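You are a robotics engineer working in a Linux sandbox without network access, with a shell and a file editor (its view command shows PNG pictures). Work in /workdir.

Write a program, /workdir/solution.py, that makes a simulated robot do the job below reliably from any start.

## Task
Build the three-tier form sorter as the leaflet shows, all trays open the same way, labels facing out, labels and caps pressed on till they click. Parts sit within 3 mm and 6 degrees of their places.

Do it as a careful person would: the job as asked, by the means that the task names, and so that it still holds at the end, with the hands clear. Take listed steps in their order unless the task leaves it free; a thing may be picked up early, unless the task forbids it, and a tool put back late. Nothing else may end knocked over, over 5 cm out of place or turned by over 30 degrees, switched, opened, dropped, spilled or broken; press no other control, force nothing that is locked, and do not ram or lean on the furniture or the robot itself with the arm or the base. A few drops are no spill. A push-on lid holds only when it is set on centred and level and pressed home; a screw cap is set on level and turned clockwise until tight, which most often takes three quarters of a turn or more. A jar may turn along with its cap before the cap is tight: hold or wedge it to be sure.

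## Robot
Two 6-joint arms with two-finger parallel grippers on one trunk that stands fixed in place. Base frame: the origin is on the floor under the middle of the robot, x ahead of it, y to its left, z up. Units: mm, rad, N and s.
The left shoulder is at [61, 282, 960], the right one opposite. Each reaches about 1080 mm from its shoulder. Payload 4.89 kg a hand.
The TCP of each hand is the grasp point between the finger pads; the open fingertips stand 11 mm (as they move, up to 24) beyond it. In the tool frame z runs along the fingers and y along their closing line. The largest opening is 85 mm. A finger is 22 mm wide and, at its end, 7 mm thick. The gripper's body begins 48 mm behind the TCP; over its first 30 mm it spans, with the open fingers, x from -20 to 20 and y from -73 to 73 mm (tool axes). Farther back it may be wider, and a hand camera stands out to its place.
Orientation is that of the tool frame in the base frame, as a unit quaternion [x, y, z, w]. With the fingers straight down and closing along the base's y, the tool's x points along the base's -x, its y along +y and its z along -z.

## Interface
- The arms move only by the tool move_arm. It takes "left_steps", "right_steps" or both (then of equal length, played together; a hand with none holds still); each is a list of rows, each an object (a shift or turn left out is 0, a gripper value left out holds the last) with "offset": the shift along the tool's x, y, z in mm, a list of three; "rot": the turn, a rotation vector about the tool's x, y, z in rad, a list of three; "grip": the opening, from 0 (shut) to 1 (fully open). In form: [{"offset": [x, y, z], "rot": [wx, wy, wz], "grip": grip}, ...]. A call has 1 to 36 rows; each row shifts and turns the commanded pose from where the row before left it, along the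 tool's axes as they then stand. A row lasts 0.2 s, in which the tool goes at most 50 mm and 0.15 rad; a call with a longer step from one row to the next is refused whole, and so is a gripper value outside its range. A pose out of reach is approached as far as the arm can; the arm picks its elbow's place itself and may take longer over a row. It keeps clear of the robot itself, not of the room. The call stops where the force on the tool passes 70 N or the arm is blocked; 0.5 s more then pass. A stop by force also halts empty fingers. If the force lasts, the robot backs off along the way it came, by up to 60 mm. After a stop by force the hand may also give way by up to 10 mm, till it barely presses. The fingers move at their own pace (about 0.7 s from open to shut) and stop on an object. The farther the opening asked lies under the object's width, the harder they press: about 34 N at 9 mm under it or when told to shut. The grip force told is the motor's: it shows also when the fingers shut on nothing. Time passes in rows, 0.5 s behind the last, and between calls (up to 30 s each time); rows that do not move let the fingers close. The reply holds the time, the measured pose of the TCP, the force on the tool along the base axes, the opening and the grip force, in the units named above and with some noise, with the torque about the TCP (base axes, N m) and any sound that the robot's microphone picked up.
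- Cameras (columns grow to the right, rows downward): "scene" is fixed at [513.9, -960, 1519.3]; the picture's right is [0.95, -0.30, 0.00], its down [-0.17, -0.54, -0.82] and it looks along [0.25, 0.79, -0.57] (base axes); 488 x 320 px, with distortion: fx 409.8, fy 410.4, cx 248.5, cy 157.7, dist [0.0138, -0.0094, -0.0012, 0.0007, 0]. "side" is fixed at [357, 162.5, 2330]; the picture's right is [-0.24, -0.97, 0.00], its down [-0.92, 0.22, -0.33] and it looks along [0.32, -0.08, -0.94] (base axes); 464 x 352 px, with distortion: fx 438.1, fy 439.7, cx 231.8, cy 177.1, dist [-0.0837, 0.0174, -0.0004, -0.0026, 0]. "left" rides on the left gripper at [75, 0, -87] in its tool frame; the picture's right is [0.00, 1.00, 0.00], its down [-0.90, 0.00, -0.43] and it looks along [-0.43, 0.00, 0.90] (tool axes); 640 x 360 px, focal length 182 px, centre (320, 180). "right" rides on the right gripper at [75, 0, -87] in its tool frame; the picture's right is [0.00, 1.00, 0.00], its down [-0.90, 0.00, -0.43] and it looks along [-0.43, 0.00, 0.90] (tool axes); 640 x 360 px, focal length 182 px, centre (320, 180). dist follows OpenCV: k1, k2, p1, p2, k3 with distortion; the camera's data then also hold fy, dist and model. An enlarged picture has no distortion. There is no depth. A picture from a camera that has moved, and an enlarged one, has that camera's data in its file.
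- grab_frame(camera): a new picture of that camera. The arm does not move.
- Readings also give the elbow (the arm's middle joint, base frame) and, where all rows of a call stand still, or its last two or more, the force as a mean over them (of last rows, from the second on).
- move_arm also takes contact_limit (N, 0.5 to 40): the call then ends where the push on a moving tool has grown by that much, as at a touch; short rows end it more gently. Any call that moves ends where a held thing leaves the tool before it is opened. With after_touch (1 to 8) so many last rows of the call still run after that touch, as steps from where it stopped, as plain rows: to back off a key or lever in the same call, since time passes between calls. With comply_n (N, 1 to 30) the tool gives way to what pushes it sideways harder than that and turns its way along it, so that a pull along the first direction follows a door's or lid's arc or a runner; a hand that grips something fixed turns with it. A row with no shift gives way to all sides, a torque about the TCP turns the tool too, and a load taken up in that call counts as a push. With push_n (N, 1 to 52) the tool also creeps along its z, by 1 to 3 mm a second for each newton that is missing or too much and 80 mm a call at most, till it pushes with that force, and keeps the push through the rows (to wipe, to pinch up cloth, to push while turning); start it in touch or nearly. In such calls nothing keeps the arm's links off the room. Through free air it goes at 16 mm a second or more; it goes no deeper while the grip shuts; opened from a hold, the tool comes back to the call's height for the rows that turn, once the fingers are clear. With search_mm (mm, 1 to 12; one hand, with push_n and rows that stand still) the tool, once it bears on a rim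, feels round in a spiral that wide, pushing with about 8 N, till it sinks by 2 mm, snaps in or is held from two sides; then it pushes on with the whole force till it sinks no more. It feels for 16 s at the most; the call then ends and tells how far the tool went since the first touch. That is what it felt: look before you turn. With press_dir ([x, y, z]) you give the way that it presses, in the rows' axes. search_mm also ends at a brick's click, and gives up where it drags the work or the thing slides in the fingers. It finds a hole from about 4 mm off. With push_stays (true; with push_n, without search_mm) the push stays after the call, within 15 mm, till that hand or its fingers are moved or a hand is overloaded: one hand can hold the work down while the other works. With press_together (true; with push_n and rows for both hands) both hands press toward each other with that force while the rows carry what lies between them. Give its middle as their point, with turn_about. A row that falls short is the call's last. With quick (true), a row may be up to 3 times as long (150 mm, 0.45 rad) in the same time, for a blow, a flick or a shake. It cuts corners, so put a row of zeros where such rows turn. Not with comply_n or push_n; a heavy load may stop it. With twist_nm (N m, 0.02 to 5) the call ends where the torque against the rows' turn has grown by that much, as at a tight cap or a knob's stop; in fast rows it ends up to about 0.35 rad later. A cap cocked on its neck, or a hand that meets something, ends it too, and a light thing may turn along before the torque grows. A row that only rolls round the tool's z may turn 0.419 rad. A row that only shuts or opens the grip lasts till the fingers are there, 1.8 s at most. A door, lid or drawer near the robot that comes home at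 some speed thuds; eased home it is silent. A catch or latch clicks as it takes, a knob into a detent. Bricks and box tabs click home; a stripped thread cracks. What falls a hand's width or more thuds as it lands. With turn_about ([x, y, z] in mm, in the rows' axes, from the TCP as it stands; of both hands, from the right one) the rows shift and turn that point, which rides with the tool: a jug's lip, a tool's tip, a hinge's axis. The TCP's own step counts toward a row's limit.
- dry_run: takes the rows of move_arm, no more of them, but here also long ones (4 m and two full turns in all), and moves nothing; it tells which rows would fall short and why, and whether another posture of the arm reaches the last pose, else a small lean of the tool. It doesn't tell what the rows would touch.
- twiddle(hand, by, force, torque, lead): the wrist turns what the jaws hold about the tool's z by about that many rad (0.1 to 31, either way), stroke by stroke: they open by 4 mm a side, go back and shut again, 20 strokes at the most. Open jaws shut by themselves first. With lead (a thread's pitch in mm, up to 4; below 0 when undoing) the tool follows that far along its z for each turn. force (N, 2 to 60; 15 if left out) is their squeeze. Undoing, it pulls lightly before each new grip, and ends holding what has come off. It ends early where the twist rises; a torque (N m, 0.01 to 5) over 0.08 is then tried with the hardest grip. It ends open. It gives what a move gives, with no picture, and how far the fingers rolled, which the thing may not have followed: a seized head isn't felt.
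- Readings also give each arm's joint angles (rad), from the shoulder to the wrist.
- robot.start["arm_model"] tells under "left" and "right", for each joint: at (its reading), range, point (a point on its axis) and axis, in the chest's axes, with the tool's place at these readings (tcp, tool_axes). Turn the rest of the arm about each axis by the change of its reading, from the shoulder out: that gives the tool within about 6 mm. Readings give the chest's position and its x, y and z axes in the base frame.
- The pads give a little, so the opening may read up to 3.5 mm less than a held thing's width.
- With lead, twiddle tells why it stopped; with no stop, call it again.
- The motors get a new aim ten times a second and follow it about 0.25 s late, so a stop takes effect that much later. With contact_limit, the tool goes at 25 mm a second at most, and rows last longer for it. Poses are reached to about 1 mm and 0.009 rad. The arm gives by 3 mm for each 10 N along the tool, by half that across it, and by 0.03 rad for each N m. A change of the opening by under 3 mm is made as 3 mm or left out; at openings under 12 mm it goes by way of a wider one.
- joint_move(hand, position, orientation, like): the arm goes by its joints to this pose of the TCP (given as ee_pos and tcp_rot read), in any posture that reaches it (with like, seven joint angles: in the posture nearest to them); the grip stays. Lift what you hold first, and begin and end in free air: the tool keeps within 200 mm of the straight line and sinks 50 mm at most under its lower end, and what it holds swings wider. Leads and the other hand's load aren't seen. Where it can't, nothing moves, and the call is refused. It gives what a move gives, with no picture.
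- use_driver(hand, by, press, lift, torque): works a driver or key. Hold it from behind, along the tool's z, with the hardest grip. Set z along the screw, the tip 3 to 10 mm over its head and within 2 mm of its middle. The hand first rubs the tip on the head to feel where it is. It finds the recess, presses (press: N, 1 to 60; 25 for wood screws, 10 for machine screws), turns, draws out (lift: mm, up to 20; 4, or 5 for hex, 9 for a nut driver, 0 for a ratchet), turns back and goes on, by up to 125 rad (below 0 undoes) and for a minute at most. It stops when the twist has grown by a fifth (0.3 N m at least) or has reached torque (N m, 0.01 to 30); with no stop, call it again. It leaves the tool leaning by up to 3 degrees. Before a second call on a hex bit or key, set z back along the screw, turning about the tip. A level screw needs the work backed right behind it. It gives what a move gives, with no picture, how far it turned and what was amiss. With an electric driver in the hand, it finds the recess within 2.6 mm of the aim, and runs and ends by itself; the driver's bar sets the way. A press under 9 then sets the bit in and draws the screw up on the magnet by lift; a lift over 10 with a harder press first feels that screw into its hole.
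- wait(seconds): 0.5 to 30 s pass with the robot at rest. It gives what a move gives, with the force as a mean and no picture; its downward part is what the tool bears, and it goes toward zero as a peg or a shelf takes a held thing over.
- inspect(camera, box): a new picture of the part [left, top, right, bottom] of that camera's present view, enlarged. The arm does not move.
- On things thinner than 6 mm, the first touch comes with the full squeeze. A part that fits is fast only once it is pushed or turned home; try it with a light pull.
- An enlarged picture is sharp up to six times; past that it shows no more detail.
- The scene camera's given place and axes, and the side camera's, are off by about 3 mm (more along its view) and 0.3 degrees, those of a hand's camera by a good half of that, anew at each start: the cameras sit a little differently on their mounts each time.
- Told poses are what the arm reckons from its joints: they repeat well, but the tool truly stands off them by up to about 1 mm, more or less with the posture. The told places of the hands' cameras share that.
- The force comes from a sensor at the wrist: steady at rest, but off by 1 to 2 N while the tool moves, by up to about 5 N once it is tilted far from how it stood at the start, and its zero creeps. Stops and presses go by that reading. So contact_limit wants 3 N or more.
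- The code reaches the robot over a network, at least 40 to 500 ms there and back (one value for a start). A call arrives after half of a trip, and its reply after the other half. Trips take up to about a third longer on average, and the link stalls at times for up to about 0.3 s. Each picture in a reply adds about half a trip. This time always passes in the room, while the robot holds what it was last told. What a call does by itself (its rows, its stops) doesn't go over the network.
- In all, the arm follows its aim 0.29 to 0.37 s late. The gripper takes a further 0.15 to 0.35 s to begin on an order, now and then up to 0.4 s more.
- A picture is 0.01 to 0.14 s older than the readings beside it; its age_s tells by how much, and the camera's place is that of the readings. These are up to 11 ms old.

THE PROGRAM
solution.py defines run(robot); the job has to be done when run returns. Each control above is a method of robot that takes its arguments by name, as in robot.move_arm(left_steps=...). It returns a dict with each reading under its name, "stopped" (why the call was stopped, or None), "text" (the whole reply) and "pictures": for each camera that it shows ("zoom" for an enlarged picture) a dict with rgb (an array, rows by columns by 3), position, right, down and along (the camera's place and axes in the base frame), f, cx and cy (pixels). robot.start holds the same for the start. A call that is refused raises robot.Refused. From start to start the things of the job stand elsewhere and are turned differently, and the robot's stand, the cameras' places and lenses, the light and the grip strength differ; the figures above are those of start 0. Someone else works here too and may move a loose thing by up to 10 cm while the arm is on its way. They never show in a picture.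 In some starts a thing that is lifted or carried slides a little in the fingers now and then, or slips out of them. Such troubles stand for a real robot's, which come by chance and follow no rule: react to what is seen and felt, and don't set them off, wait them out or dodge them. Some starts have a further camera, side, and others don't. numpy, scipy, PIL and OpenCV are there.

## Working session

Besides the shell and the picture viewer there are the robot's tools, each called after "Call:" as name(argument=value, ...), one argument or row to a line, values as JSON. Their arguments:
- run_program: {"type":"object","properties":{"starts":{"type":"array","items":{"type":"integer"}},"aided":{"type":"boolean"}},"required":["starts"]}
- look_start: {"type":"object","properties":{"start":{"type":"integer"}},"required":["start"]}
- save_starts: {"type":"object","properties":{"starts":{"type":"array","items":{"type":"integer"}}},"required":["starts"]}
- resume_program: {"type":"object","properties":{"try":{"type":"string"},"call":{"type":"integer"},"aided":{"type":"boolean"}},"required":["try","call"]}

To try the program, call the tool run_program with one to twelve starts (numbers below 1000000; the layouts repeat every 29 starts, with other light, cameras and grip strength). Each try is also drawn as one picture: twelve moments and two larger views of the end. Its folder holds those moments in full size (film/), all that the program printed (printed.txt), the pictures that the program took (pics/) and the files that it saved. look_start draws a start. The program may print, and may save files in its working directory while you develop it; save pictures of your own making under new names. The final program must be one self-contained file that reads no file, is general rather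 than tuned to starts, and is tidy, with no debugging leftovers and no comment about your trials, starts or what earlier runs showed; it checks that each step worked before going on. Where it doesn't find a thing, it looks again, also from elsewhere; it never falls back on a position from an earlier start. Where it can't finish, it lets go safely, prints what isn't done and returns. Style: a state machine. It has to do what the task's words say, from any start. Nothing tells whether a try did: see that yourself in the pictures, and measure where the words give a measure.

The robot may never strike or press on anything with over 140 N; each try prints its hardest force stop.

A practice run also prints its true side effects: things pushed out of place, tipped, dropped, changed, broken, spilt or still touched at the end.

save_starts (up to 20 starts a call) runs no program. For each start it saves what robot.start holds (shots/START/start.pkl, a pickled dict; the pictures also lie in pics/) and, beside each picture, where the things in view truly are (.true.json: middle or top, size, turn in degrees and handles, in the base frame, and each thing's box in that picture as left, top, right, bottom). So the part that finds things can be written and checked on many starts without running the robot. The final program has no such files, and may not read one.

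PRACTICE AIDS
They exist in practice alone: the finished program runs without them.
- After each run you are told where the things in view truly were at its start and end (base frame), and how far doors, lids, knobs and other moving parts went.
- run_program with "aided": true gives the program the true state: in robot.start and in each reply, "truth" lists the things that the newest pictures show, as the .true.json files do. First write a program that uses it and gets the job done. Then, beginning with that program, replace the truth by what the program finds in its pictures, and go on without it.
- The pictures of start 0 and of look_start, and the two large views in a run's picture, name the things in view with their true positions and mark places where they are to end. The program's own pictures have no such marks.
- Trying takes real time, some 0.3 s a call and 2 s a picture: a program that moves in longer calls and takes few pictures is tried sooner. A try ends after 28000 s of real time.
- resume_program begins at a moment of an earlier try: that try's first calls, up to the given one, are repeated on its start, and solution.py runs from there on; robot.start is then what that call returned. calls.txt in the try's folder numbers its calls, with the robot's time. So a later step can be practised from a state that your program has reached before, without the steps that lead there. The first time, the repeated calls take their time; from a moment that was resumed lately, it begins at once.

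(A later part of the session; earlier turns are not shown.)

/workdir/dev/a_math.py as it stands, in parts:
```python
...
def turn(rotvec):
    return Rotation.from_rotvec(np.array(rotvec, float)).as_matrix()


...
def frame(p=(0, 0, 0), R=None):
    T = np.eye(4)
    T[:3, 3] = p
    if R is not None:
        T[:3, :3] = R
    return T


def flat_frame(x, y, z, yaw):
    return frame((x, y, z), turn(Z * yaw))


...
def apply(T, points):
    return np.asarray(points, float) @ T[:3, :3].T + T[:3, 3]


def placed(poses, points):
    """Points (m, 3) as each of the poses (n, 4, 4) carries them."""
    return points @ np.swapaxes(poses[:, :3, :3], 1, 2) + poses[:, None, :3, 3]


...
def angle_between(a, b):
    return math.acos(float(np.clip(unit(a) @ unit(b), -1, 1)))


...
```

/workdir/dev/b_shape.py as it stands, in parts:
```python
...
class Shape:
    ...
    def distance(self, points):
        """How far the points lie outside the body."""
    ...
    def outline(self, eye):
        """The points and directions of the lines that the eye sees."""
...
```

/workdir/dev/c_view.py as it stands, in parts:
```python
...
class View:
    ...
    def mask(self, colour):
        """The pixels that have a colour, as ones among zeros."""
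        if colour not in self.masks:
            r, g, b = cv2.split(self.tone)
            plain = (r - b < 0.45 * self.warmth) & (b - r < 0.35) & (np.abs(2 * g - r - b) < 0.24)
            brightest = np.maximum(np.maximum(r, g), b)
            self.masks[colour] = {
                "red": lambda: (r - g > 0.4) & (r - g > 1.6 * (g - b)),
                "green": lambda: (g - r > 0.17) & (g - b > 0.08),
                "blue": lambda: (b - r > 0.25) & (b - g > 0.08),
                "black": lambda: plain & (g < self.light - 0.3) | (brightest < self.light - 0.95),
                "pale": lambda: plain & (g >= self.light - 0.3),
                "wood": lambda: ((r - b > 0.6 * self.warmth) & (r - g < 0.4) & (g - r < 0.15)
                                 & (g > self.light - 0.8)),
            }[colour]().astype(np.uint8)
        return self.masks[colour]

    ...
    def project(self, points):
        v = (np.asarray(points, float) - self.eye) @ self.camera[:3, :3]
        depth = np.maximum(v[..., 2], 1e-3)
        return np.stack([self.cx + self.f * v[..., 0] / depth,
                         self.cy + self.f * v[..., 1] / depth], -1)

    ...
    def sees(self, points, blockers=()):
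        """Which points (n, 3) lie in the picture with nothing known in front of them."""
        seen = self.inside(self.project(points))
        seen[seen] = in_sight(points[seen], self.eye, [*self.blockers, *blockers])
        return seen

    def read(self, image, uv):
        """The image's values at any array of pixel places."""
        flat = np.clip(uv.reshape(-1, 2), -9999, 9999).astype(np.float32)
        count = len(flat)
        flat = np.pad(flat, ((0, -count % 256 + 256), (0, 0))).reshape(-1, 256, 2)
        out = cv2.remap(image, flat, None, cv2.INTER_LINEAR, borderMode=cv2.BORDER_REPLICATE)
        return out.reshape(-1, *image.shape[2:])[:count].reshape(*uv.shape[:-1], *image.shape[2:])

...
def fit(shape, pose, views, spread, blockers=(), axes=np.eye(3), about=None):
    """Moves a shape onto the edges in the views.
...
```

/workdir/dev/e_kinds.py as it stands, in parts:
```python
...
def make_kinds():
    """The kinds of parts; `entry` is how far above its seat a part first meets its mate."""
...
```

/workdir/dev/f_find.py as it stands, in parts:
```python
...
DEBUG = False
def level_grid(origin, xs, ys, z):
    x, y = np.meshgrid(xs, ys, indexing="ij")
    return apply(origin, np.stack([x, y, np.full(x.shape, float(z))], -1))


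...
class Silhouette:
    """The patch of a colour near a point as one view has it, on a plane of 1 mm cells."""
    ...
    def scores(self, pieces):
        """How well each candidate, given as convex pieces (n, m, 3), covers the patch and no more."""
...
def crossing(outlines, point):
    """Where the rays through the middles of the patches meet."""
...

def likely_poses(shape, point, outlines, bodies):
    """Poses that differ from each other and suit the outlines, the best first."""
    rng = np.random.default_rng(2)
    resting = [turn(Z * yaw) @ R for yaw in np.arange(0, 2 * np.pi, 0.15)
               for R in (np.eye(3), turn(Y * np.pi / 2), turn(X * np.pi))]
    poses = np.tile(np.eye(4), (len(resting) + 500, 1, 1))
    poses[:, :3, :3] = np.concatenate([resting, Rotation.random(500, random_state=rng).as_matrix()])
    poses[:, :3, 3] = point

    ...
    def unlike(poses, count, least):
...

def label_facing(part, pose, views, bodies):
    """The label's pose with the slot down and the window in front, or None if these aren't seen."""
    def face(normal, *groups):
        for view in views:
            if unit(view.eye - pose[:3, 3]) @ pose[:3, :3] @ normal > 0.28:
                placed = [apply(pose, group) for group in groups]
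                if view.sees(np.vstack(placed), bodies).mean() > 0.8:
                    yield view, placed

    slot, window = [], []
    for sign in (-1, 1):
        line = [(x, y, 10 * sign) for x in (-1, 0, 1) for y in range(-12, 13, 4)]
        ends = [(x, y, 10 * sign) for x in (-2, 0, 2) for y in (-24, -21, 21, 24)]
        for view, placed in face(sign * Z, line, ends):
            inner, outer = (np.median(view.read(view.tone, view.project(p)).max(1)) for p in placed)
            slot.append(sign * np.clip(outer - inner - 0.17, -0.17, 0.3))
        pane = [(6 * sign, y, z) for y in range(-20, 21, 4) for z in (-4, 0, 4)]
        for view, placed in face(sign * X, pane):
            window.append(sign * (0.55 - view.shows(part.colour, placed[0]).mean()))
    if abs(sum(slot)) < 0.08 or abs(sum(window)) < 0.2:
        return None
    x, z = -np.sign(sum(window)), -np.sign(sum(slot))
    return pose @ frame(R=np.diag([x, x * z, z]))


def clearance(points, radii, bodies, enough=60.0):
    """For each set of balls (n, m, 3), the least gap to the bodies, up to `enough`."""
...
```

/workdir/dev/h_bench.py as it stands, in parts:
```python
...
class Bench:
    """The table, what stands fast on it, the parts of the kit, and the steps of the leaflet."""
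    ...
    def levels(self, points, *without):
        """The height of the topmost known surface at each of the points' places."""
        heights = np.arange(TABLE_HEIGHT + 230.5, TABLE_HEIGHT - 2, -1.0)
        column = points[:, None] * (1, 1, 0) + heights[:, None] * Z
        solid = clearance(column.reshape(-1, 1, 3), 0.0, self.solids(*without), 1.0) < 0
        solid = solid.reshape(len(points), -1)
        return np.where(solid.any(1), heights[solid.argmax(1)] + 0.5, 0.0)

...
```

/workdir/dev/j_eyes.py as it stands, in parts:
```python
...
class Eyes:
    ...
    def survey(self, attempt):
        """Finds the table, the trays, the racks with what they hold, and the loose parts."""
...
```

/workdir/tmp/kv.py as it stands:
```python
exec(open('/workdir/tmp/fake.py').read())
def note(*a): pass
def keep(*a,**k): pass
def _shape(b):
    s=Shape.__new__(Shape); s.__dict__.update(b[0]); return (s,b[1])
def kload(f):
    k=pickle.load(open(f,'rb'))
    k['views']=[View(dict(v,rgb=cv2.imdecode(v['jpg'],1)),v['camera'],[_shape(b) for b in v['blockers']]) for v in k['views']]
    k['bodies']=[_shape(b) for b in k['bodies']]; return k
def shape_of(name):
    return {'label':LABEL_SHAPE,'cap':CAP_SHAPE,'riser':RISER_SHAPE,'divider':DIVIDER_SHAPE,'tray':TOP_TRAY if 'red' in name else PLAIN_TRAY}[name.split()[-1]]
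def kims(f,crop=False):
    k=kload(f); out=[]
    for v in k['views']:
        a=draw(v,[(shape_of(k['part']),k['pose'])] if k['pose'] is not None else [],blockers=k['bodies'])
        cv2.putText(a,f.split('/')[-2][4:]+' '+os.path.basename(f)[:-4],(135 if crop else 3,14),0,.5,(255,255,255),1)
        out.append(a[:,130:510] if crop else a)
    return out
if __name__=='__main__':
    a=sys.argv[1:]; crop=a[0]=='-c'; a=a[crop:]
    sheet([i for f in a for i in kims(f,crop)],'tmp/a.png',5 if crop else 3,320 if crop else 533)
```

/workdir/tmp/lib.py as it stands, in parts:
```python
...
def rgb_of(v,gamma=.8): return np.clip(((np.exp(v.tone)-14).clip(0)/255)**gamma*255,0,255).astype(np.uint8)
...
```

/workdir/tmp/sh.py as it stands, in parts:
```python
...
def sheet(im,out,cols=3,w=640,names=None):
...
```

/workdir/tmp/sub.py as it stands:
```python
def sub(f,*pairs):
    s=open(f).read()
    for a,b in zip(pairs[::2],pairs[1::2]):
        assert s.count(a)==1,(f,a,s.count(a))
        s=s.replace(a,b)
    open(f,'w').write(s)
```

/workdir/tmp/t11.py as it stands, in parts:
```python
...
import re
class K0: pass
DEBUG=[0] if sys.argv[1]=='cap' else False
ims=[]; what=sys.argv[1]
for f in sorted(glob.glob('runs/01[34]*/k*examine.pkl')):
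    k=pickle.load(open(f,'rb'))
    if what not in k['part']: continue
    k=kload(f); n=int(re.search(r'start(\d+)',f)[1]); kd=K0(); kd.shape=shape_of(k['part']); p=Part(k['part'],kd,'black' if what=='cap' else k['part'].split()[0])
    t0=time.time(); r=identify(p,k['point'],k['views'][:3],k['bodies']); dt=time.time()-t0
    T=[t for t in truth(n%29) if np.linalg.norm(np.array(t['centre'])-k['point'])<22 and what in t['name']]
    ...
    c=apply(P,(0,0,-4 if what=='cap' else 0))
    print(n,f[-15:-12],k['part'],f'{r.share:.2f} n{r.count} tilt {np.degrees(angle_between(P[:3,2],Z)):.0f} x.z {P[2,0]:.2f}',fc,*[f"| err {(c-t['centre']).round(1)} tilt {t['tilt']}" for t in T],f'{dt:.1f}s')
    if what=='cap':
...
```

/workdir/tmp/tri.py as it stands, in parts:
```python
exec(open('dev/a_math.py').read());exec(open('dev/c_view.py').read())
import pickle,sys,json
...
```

View /workdir/tmp/a.png

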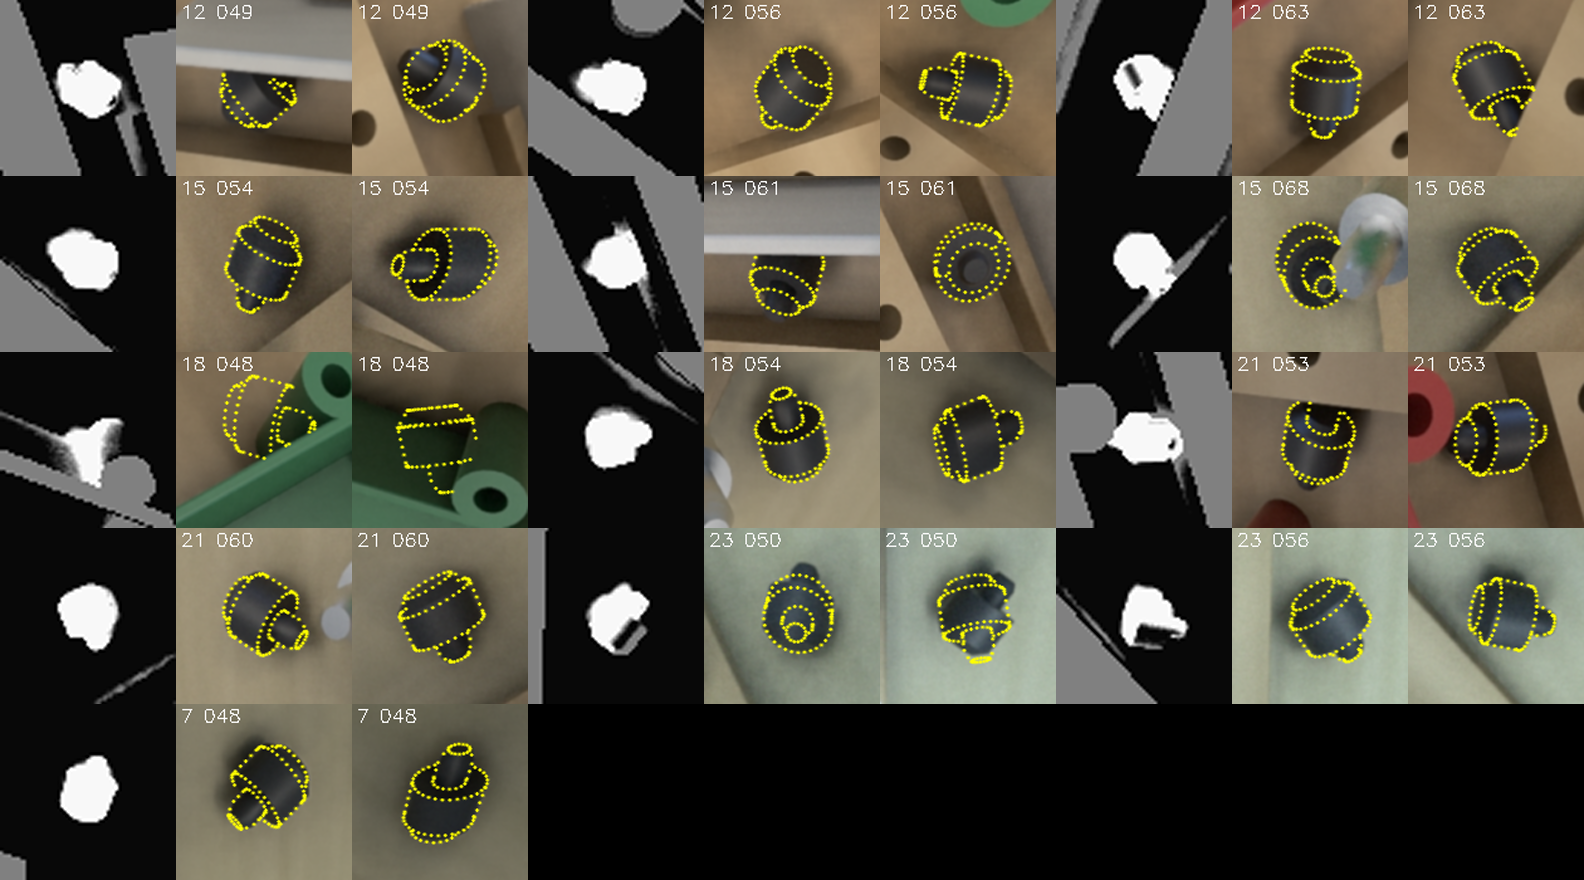

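```bash
cd /workdir; python3 - <<'E'
exec(open('tmp/sub.py').read())
s=open('dev/f_find.py').read()
a=s.index("def likely_poses"); b=s.index("def label_facing")
s=s[:a]+'''def unlike(shape, poses, count, least):
    """The places in the list of the first poses whose turns set the shape apart by the least."""
    chosen = []
    for k, pose in enumerate(poses):
        points = np.vstack(shape.pieces) @ pose[:3, :3].T
        if all(shape.distance(points @ poses[j][:3, :3]).max() > least for j in chosen):
            chosen.append(k)
            if len(chosen) == count:
                break
    return chosen


def likely_poses(shape, poses, play, outlines, bodies, count):
    """Those of the poses that suit the outlines best, each moved within the play to suit them."""
    def worth(poses):
        pieces = [placed(poses, piece) for piece in shape.pieces]
        sunk = np.maximum(-clearance(np.hstack(pieces), 0.0, bodies, 2.0) - 1.5, 0)
        return np.mean([outline.scores(pieces) for outline in outlines], 0) - 0.02 * sunk

    rng = np.random.default_rng(2)
    poses = poses[np.argsort(-worth(poses))]
    poses = poses[unlike(shape, poses, 2 * count, 3.0)]
    for width in 0.8 ** np.arange(9):
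        step = rng.normal(size=(len(poses), 14, 6)) * width * play
        step[:, 0] = 0
        tried = np.repeat(poses, 14, 0)
        tried[:, :3, 3] += step[..., :3].reshape(-1, 3)
        tried[:, :3, :3] = turn(step[..., 3:].reshape(-1, 3)) @ tried[:, :3, :3]
        poses = tried[14 * np.arange(len(poses)) + worth(tried).reshape(-1, 14).argmax(1)]
    poses = poses[np.argsort(-worth(poses))]
    return poses[unlike(shape, poses, count, 1.8)]


Guess = collections.namedtuple("Guess", "pose merit margin flat")


def identify(part, point, level, views, bodies):
    """How a loose part near the point lies, from two or more views; a Guess, or None.

    The margin tells by how much the merit beats that of any quite different pose.
    """
    shape = part.shape
    for _ in range(2):
        outlines = [Silhouette(view, part.colour, point, shape.size, bodies, part.colour != "black")
                    for view in views if view.sees(point[None])[0]]
        outlines = [outline for outline in outlines if outline.area > 80]
        if len(outlines) < 2:
            return None
        point = crossing(outlines, point)
    lying = np.array([flat_frame(*point[:2], level, yaw) @ rest
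                      for yaw in np.arange(0, 2 * np.pi, 0.15) for rest in part.kind.rests])
    leaning = np.array([frame(point, R) for R in Rotation.random(500, random_state=2).as_matrix()])
    guesses = []
    for poses, flat, count in ((lying, True, 4), (leaning, False, 6)):
        play = np.array((2, 2, 0.4, 0.01, 0.01, 0.12) if flat else (2, 2, 2, 0.12, 0.12, 0.12))
        for pose in likely_poses(shape, poses, play, outlines, bodies, count):
            found = fit(shape, fit(shape, pose, views, play, bodies).pose, views, play / 2, bodies)
            pieces = [placed(found.pose[None], piece) for piece in shape.pieces]
            cover = np.mean([outline.scores(pieces) for outline in outlines])
            gap = abs(clearance(np.hstack(pieces), 0.0, bodies, 4.0)[0])
            merit = found.share + 2 * cover + 0.08 * flat - 0.04 * max(gap - 1.5, 0)
            guesses.append(Guess(found.pose, merit, 0.0, flat))
    guesses.sort(key=lambda guess: -guess.merit)
    rivals = unlike(shape, [guess.pose for guess in guesses], 2, 4.5)[1:]
    if DEBUG: print('     ', ' '.join(f"[{r.merit:.2f} {'F' if r.flat else ''} t{np.degrees(angle_between(r.pose[:3,2],Z)):.0f}]" for r in guesses[:6])); DEBUG.append(outlines)
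    return guesses[0]._replace(margin=guesses[0].merit - (guesses[rivals[0]].merit if rivals else 0))


'''+s[b:]
open('dev/f_find.py','w').write(s)
sub('dev/c_view.py','(b - r < 0.35) &','(b - r < 0.5) &')
sub('tmp/t11.py',"kd=K0(); kd.shape=shape_of(k['part']);","kd=KINDS[what];","class K0: pass","KINDS=make_kinds()",
"r=identify(p,k['point'],k['views'][:3]","B=Bench.__new__(Bench); B.solids=lambda *a:k['bodies']; r=identify(p,k['point'],B.levels(k['point'][None])[0],k['views'][:3]","{r.share:.2f} n{r.count}","{r.merit:.2f} m{r.margin:.2f} {r.flat}","runs/01[34]*","runs/01[348]*")
E
python3 tmp/t11.py label 2>&1 | cut -c1-130;  python3 tmp/t11.py cap 2>&1 | cut -c1-170
```

```text
29 030 blue label 2.76 m0.76 False tilt 91 x.z 1.00 True | err [ 0.6 -0.2 -0.8] tilt 90 1.4s
31 030 blue label 2.97 m0.84 True tilt 89 x.z 1.00 True | err [ 0.2 -0.4 -1.4] tilt 90 1.6s
34 030 blue label 2.47 m0.91 True tilt 1 x.z 0.02 True | err [ 0.6  0.8 -0.4] tilt 0 1.9s
38 030 blue label 2.81 m0.51 True tilt 90 x.z 1.00 True | err [-0.2 -1.5 -0.5] tilt 90 1.7s
40 032 blue label 2.79 m0.73 True tilt 90 x.z 1.00 True | err [-0.2  0.4 -0.7] tilt 90 1.7s
0 030 blue label 2.85 m0.57 False tilt 91 x.z 1.00 True | err [0.5 0.3 0.7] tilt 90 1.7s
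0 036 green label 2.68 m0.33 False tilt 119 x.z 0.87 True | err [ 1.1  0.3 -0.3] tilt 119 1.6s
0 042 red label 2.83 m0.62 False tilt 85 x.z 0.97 True | err [0.5 0.9 0. ] tilt 84 2.0s
12 030 blue label 2.26 m0.48 True tilt 1 x.z 0.01 True | err [ 0.4  0.1 -0.1] tilt 0 2.1s
12 036 green label 2.83 m2.83 True tilt 91 x.z 1.00 True | err [-0.2 -0.3  0.3] tilt 90 1.7s
12 042 red label 2.52 m2.52 True tilt 1 x.z 0.02 True | err [ 0.   0.  -0.3] tilt 0 1.9s
15 032 blue label 2.81 m0.80 True tilt 90 x.z 1.00 True | err [-0.2  0.2  0.2] tilt 90 2.0s
15 042 green label 2.85 m2.85 True tilt 89 x.z 1.00 True | err [ 0.8 -0.6  0. ] tilt 90 1.8s
15 048 red label 2.77 m2.77 True tilt 90 x.z 1.00 True | err [-0.3 -0.9 -0. ] tilt 90 1.9s
18 030 blue label 2.86 m0.72 True tilt 91 x.z 1.00 True | err [0.1 1.1 0.3] tilt 90 1.8s
18 036 green label 2.44 m1.28 True tilt 1 x.z 0.01 True | err [-0.2  1.2  0.3] tilt 0 2.2s
18 042 red label 2.72 m0.33 False tilt 63 x.z 0.89 True | err [-0.2  0.9  0.3] tilt 62 1.6s
21 030 blue label 2.29 m2.29 True tilt 1 x.z 0.01 True | err [ 0.5  0.2 -0.6] tilt 0 1.7s
21 036 green label 2.73 m2.73 False tilt 89 x.z 1.00 True | err [-0.1 -0.  -0.7] tilt 90 2.1s
21 046 red label 2.90 m0.70 True tilt 89 x.z 1.00 False | err [-0.3  0.8 -0.7] tilt 90 1.7s
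23 030 blue label 2.67 m0.26 False tilt 92 x.z 1.00 True | err [-0.3  0.2 -1. ] tilt 90 1.9s
23 038 green label 2.77 m0.58 True tilt 90 x.z 1.00 True | err [ 0.3 -0.  -0.2] tilt 90 1.8s
23 044 red label 2.70 m0.64 False tilt 88 x.z 0.98 True | err [ 0.  -0.2 -0.1] tilt 86 1.7s
4 030 blue label 2.65 m0.51 True tilt 90 x.z 1.00 True | err [ 1.3 -0.6 -0.7] tilt 90 1.7s
4 036 green label 2.73 m0.43 False tilt 82 x.z 0.98 True | err [-0.2 -0.1  0.6] tilt 81 1.9s
4 042 red label 2.69 m0.38 False tilt 80 x.z 0.97 True | err [-0.6 -0.2  0.7] tilt 83 1.8s
7 030 blue label 2.72 m0.82 True tilt 88 x.z 1.00 True | err [-0.   0.6 -0.8] tilt 90 1.7s
7 036 green label 2.68 m0.49 False tilt 128 x.z 0.78 True | err [-0.6  0.5 -0.6] tilt 128 2.1s
7 042 red label 2.93 m0.83 True tilt 91 x.z 1.00 True | err [ 0.4  0.4 -0.5] tilt 90 1.8s
12 142 green label 2.88 m0.45 True tilt 92 x.z 1.00 True | err [ 0.3  0.4 -0.8] tilt 90 1.9s
12 286 red label 2.55 m0.48 True tilt 1 x.z 0.01 True | err [-0.3  0.7 -0.9] tilt 0 1.8s
      [2.22 F t90] [2.18 F t90] [2.10  t90] [2.08  t65] [2.08 F t90] [2.07  t86]
12 049 cap 2.22 m0.14 True tilt 90 x.z -1.00  2.3s
      [2.58 F t90] [2.57 F t91] [2.22  t68] [2.19  t68] [2.14  t57] [2.09  t42]
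12 056 cap 2.58 m0.36 True tilt 90 x.z -1.00  2.3s
      [2.41 F t89] [2.35  t90] [2.08  t67] [2.07  t66] [2.04 F t91] [1.99 F t90]
12 063 cap 2.41 m0.38 True tilt 89 x.z -1.00  2.4s
      [2.51 F t90] [2.45 F t90] [2.11  t68] [2.10  t29] [2.03 F t90] [2.02  t19]
15 054 cap 2.51 m0.39 True tilt 90 x.z -1.00  2.5s
      [2.38  t32] [2.37  t32] [2.36  t32] [2.15  t40] [2.06 F t90] [2.03  t62]
15 061 cap 2.38 m0.32 False tilt 32 x.z 0.09  2.3s
      [2.49  t134] [2.24  t64] [2.23  t51] [2.22 F t89] [2.20 F t90] [2.18 F t90]
15 068 cap 2.49 m0.25 False tilt 134 x.z 0.51  | err [ 0.1 -0.4 -0.1] tilt 134 2.3s
      [0.89 F t90] [0.71  t128] [0.71 F t90] [0.69  t150] [0.68  t121] [0.64 F t90]
18 048 cap 0.89 m0.18 True tilt 90 x.z -1.00  2.2s
      [2.53 F t90] [2.53  t89] [2.18  t115] [2.16  t71] [2.12 F t92] [2.05  t43]
18 054 cap 2.53 m0.36 True tilt 90 x.z -1.00  2.3s
      [2.54 F t91] [2.28 F t90] [2.25 F t91] [2.23  t94] [2.23  t94] [2.21  t95]
21 053 cap 2.54 m0.26 True tilt 91 x.z -1.00  2.4s
      [2.60 F t90] [2.48  t89] [2.17  t56] [2.08  t54] [2.07  t132] [2.07  t132]
21 060 cap 2.60 m0.43 True tilt 90 x.z -1.00  2.1s
21 066 cap None
      [1.94 F t90] [1.91  t177] [1.89  t140] [1.89  t163] [1.88  t150] [1.87  t124]
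23 050 cap 1.94 m0.02 True tilt 90 x.z -1.00  | err [-0.9 -4.1 -1.7] tilt 90 2.5s
      [2.06 F t90] [1.98  t89] [1.81  t174] [1.79  t107] [1.76  t168] [1.76  t172]
23 056 cap 2.06 m0.25 True tilt 90 x.z -1.00  2.6s
4 048 cap None
      [2.49 F t90] [2.43  t89] [2.40  t89] [2.40 F t89] [2.23  t107] [2.16 F t90]
7 048 cap 2.49 m0.39 True tilt 90 x.z -1.00  | err [-0.2  0.6 -0.4] tilt 90 2.6s
7 054 cap None
      [2.47 F t89] [2.42  t89] [2.06  t175] [2.03  t175] [2.01 F t91] [2.00  t6]
12 336 cap 2.47 m0.40 True tilt 89 x.z -1.00  2.7s
```

View /workdir/tmp/a.png

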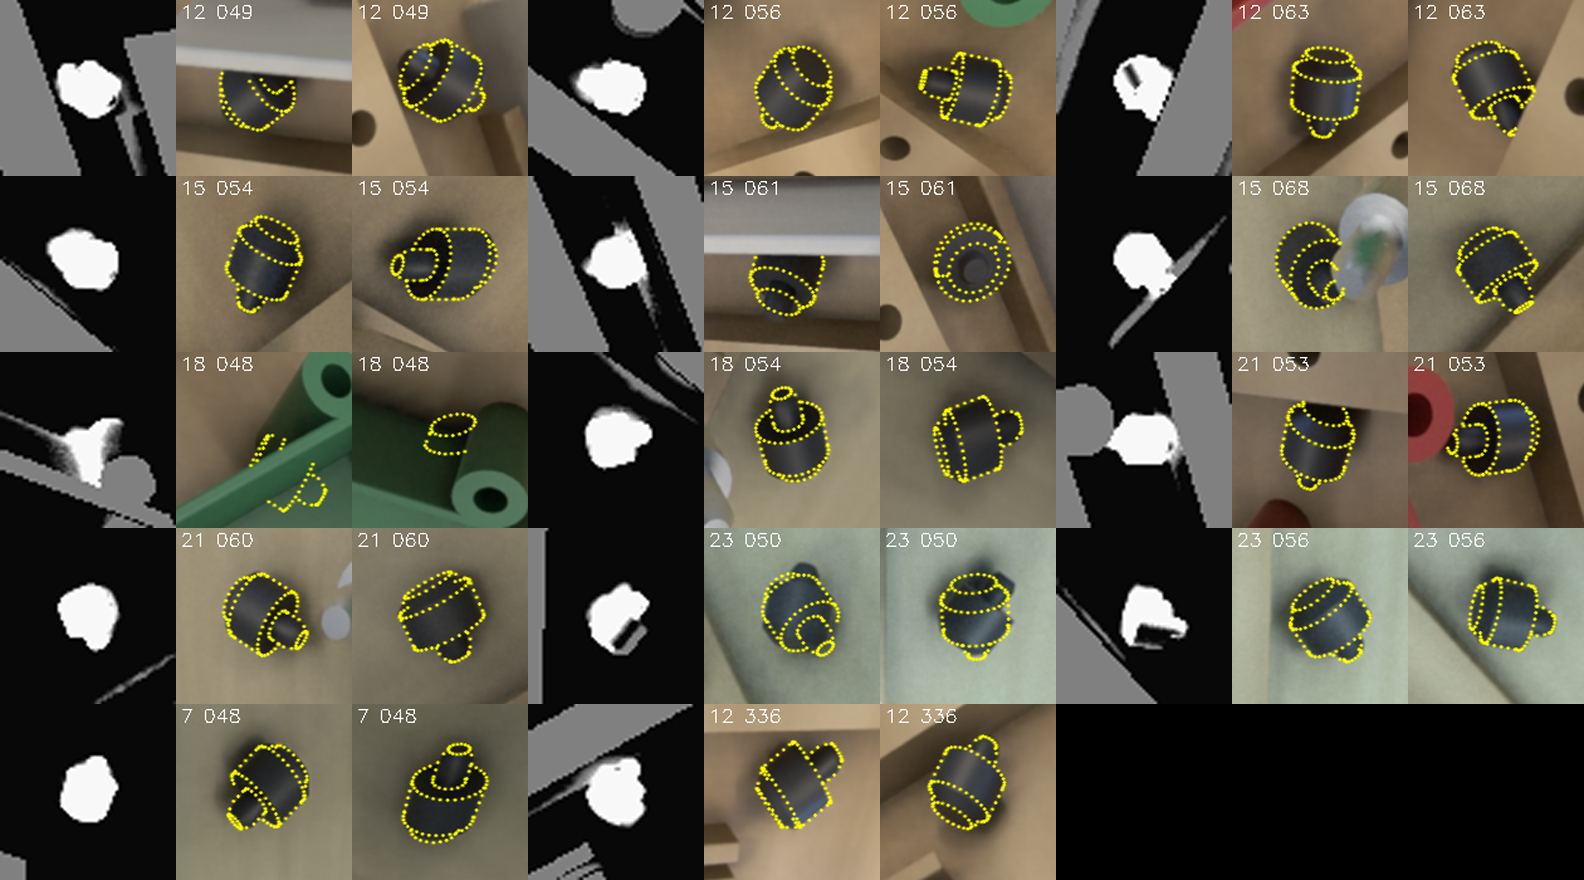

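```bash
cd /workdir; cat > tmp/t13.py <<'E'
exec(open('tmp/kv.py').read().split("if __name__")[0])
ims=[]
for f in ('runs/014_start23/k0050_examine.pkl','runs/014_start23/k0056_examine.pkl'):
  k=kload(f)
  for v in k['views'][:3]:
    u=v.project(k['point']).astype(int); print(round(v.light,2),round(v.warmth,2),'centre',v.tone[u[1],u[0]],'around',np.median(v.tone[u[1]-60:u[1]+60,u[0]+60].reshape(-1,3),0))
    a=rgb_of(v); m=v.mask('black')>0; b=a.copy(); b[m]=(255,0,255)
    ims+=[a,b]
sheet(ims,'tmp/a.png',4,400)
E
python3 tmp/t13.py
```

```text
4.82 0.22 centre [4.16 4.29 4.4 ] around [4.92 5.   4.87]
4.78 0.19 centre [3.77 3.92 4.04] around [5.14 5.22 5.11]
4.83 0.2 centre [3.65 3.82 3.92] around [5.03 5.12 5.  ]
5.24 0.45 centre [4.06 4.22 4.29] around [5.12 5.21 5.07]
4.63 0.2 centre [4.17 4.32 4.4 ] around [5.06 5.15 5.05]
4.63 0.22 centre [3.8  4.01 4.12] around [4.76 4.84 4.69]
```

View /workdir/tmp/a.png

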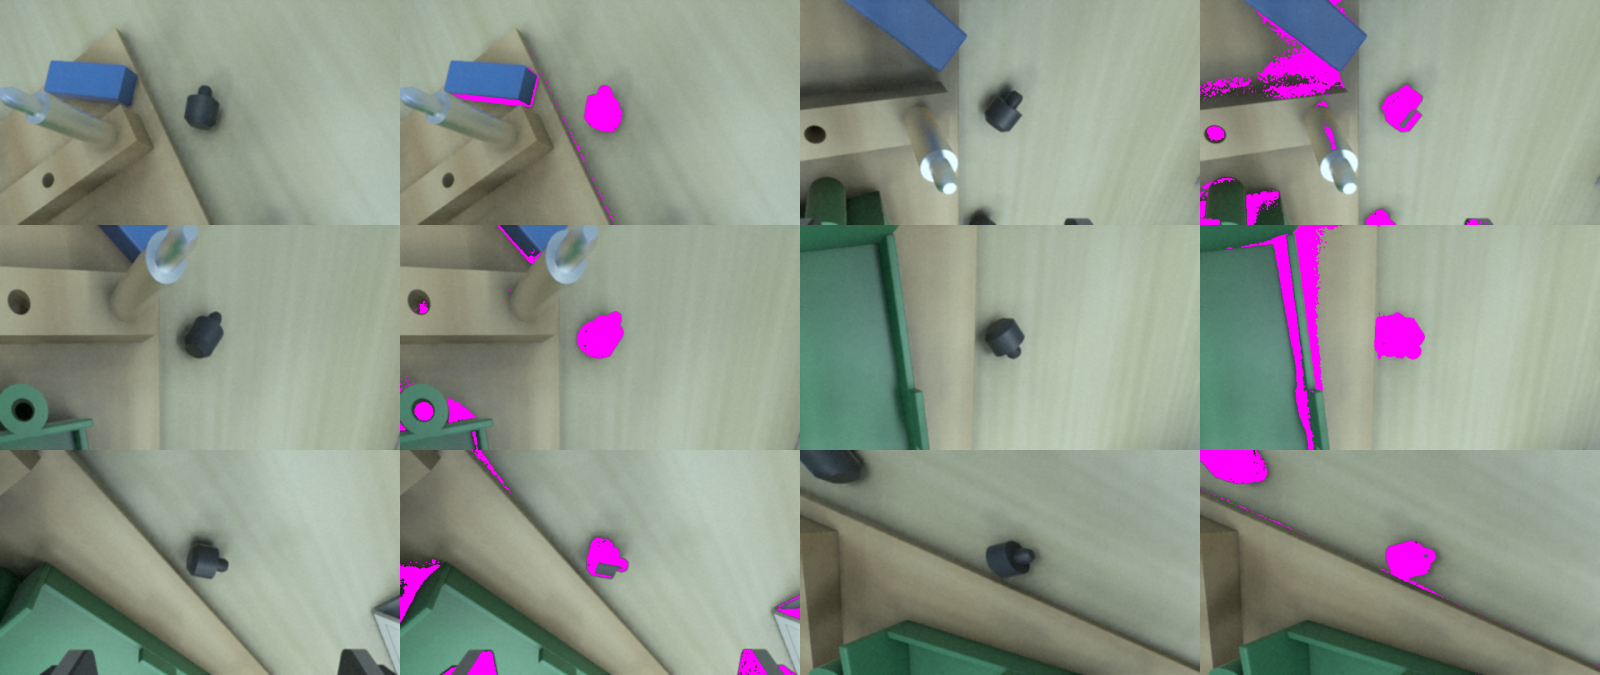

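```bash
cd /workdir; cat > tmp/t14.py <<'E'
exec(open('tmp/kv.py').read().split("if __name__")[0])
rows=[];ims=[]
for f in sorted(glob.glob('runs/01[2345]*/k*survey.pkl')):
    k=kload(f); d=f.split('/')[1]
    if d[:3]=='012' and d[-2:]!='44' or d[:3]=='015' and d[-2:]!='10': continue
    for side,v in (('R',k['views'][4]),('L',k['views'][1+4+4])) if 0 else (('L',k['views'][0]),('R',k['views'][1])):
        hs,hp=v.blockers[0 if side=='L' else 1]
        P=np.array([(x,s*y,z) for s in(-1,1) for x in (11.2,) for y in (45,46,47) for z in range(-20,5,2)],float)
        fin=np.median(v.read(v.tone,v.project(apply(hp,P))),0)
        P=np.array([(21,y,z) for y in range(-20,21,4) for z in range(-62,-50,3)],float)
        body=np.median(v.read(v.tone,v.project(apply(hp,P))),0)
        tb=k['bodies'][0][1]; G=level_grid(tb,np.arange(20,330,10),np.arange(-1150,-50,10),0).reshape(-1,3); G=G[v.sees(G+Z,k['bodies'])]
        w=np.median(v.read(v.tone,v.project(G)),0)
        c=lambda t:np.array([t[0]-t[1],t[1]-t[2]])
        rows.append((*c(w),*c(fin),*c(body))); print(d,side,'wood',c(w),round(float(w[1]),2),'finger',c(fin),round(float(fin[1]),2),'body',c(body),round(float(body[1]),2),'wood-finger',c(w)-c(fin),'est',round(v.light,2),round(v.warmth,2))
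        ims.append(rgb_of(v))
R=np.array(rows); print(R.mean(0),R.std(0),(R[:,:2]-R[:,2:4]).std(0),(R[:,:2]-R[:,4:]).std(0))
sheet(ims,'tmp/a.png',6,266)
E
python3 tmp/t14.py
```

```text
014_start0 L wood [0.11 0.28] 5.03 finger [0.04 0.08] 4.13 body [0.   0.05] 3.84 wood-finger [0.07 0.19] est 5.02 0.38
014_start0 R wood [0.08 0.27] 5.31 finger [0.02 0.08] 4.08 body [0.05 0.16] 4.02 wood-finger [0.06 0.19] est 5.26 0.35
014_start12 L wood [0.09 0.22] 5.18 finger [ 0. -0.] 4.48 body [ 0.   -0.02] 3.78 wood-finger [0.09 0.22] est 5.14 0.31
014_start12 R wood [0.08 0.21] 5.15 finger [-0.03 -0.03] 4.17 body [0.01 0.03] 4.17 wood-finger [0.11 0.24] est 5.1 0.3
014_start15 L wood [0.06 0.18] 5.09 finger [-0.02 -0.03] 4.17 body [-0.03 -0.01] 3.49 wood-finger [0.08 0.21] est 5.0 0.25
014_start15 R wood [0.08 0.18] 5.14 finger [-0.   -0.03] 4.08 body [ 0.03 -0.06] 3.51 wood-finger [0.08 0.22] est 5.09 0.27
014_start18 L wood [0.08 0.21] 4.89 finger [ 0.01 -0.  ] 4.06 body [-0.03 -0.01] 3.43 wood-finger [0.07 0.21] est 4.84 0.28
014_start18 R wood [0.07 0.22] 4.85 finger [-0.01 -0.02] 3.74 body [-0.01  0.01] 3.55 wood-finger [0.08 0.24] est 4.81 0.29
014_start21 L wood [0.08 0.21] 4.96 finger [-0.01 -0.01] 4.15 body [-0.11 -0.16] 3.88 wood-finger [0.09 0.22] est 4.92 0.28
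014_start21 R wood [0.07 0.19] 4.98 finger [-0.03 -0.05] 3.9 body [0.01 0.01] 3.83 wood-finger [0.1  0.24] est 4.96 0.28
014_start23 L wood [-0.09  0.12] 5.16 finger [-0.16 -0.1 ] 4.33 body [-0.22 -0.1 ] 3.9 wood-finger [0.08 0.21] est 4.78 0.22
014_start23 R wood [0.05 0.18] 5.2 finger [-0.04 -0.04] 4.11 body [-0.01  0.01] 3.46 wood-finger [0.09 0.22] est 5.16 0.24
014_start4 L wood [0.1  0.25] 5.22 finger [0.01 0.01] 4.35 body [0.03 0.  ] 3.61 wood-finger [0.09 0.24] est 5.16 0.36
014_start4 R wood [0.07 0.23] 5.35 finger [-0.05 -0.04] 4.29 body [-0.03  0.01] 3.91 wood-finger [0.12 0.26] est 5.3 0.31
014_start7 L wood [0.04 0.2 ] 4.85 finger [-0.06 -0.03] 3.97 body [-0.08 -0.06] 3.33 wood-finger [0.1  0.24] est 4.81 0.24
014_start7 R wood [0.09 0.22] 5.14 finger [-0.03 -0.03] 4.01 body [-0.02 -0.02] 3.36 wood-finger [0.12 0.25] est 5.07 0.32
015_start10 L wood [0.05 0.23] 5.16 finger [-0.04  0.04] 4.33 body [-0.08  0.01] 3.91 wood-finger [0.09 0.2 ] est 5.11 0.29
015_start10 R wood [0.05 0.24] 5.5 finger [-0.03  0.01] 4.38 body [-0.05  0.05] 4.69 wood-finger [0.08 0.23] est 5.44 0.3
[ 0.06  0.21 -0.02 -0.01 -0.03 -0.  ] [0.04 0.04 0.04 0.04 0.06 0.06] [0.02 0.02] [0.03 0.05]
```

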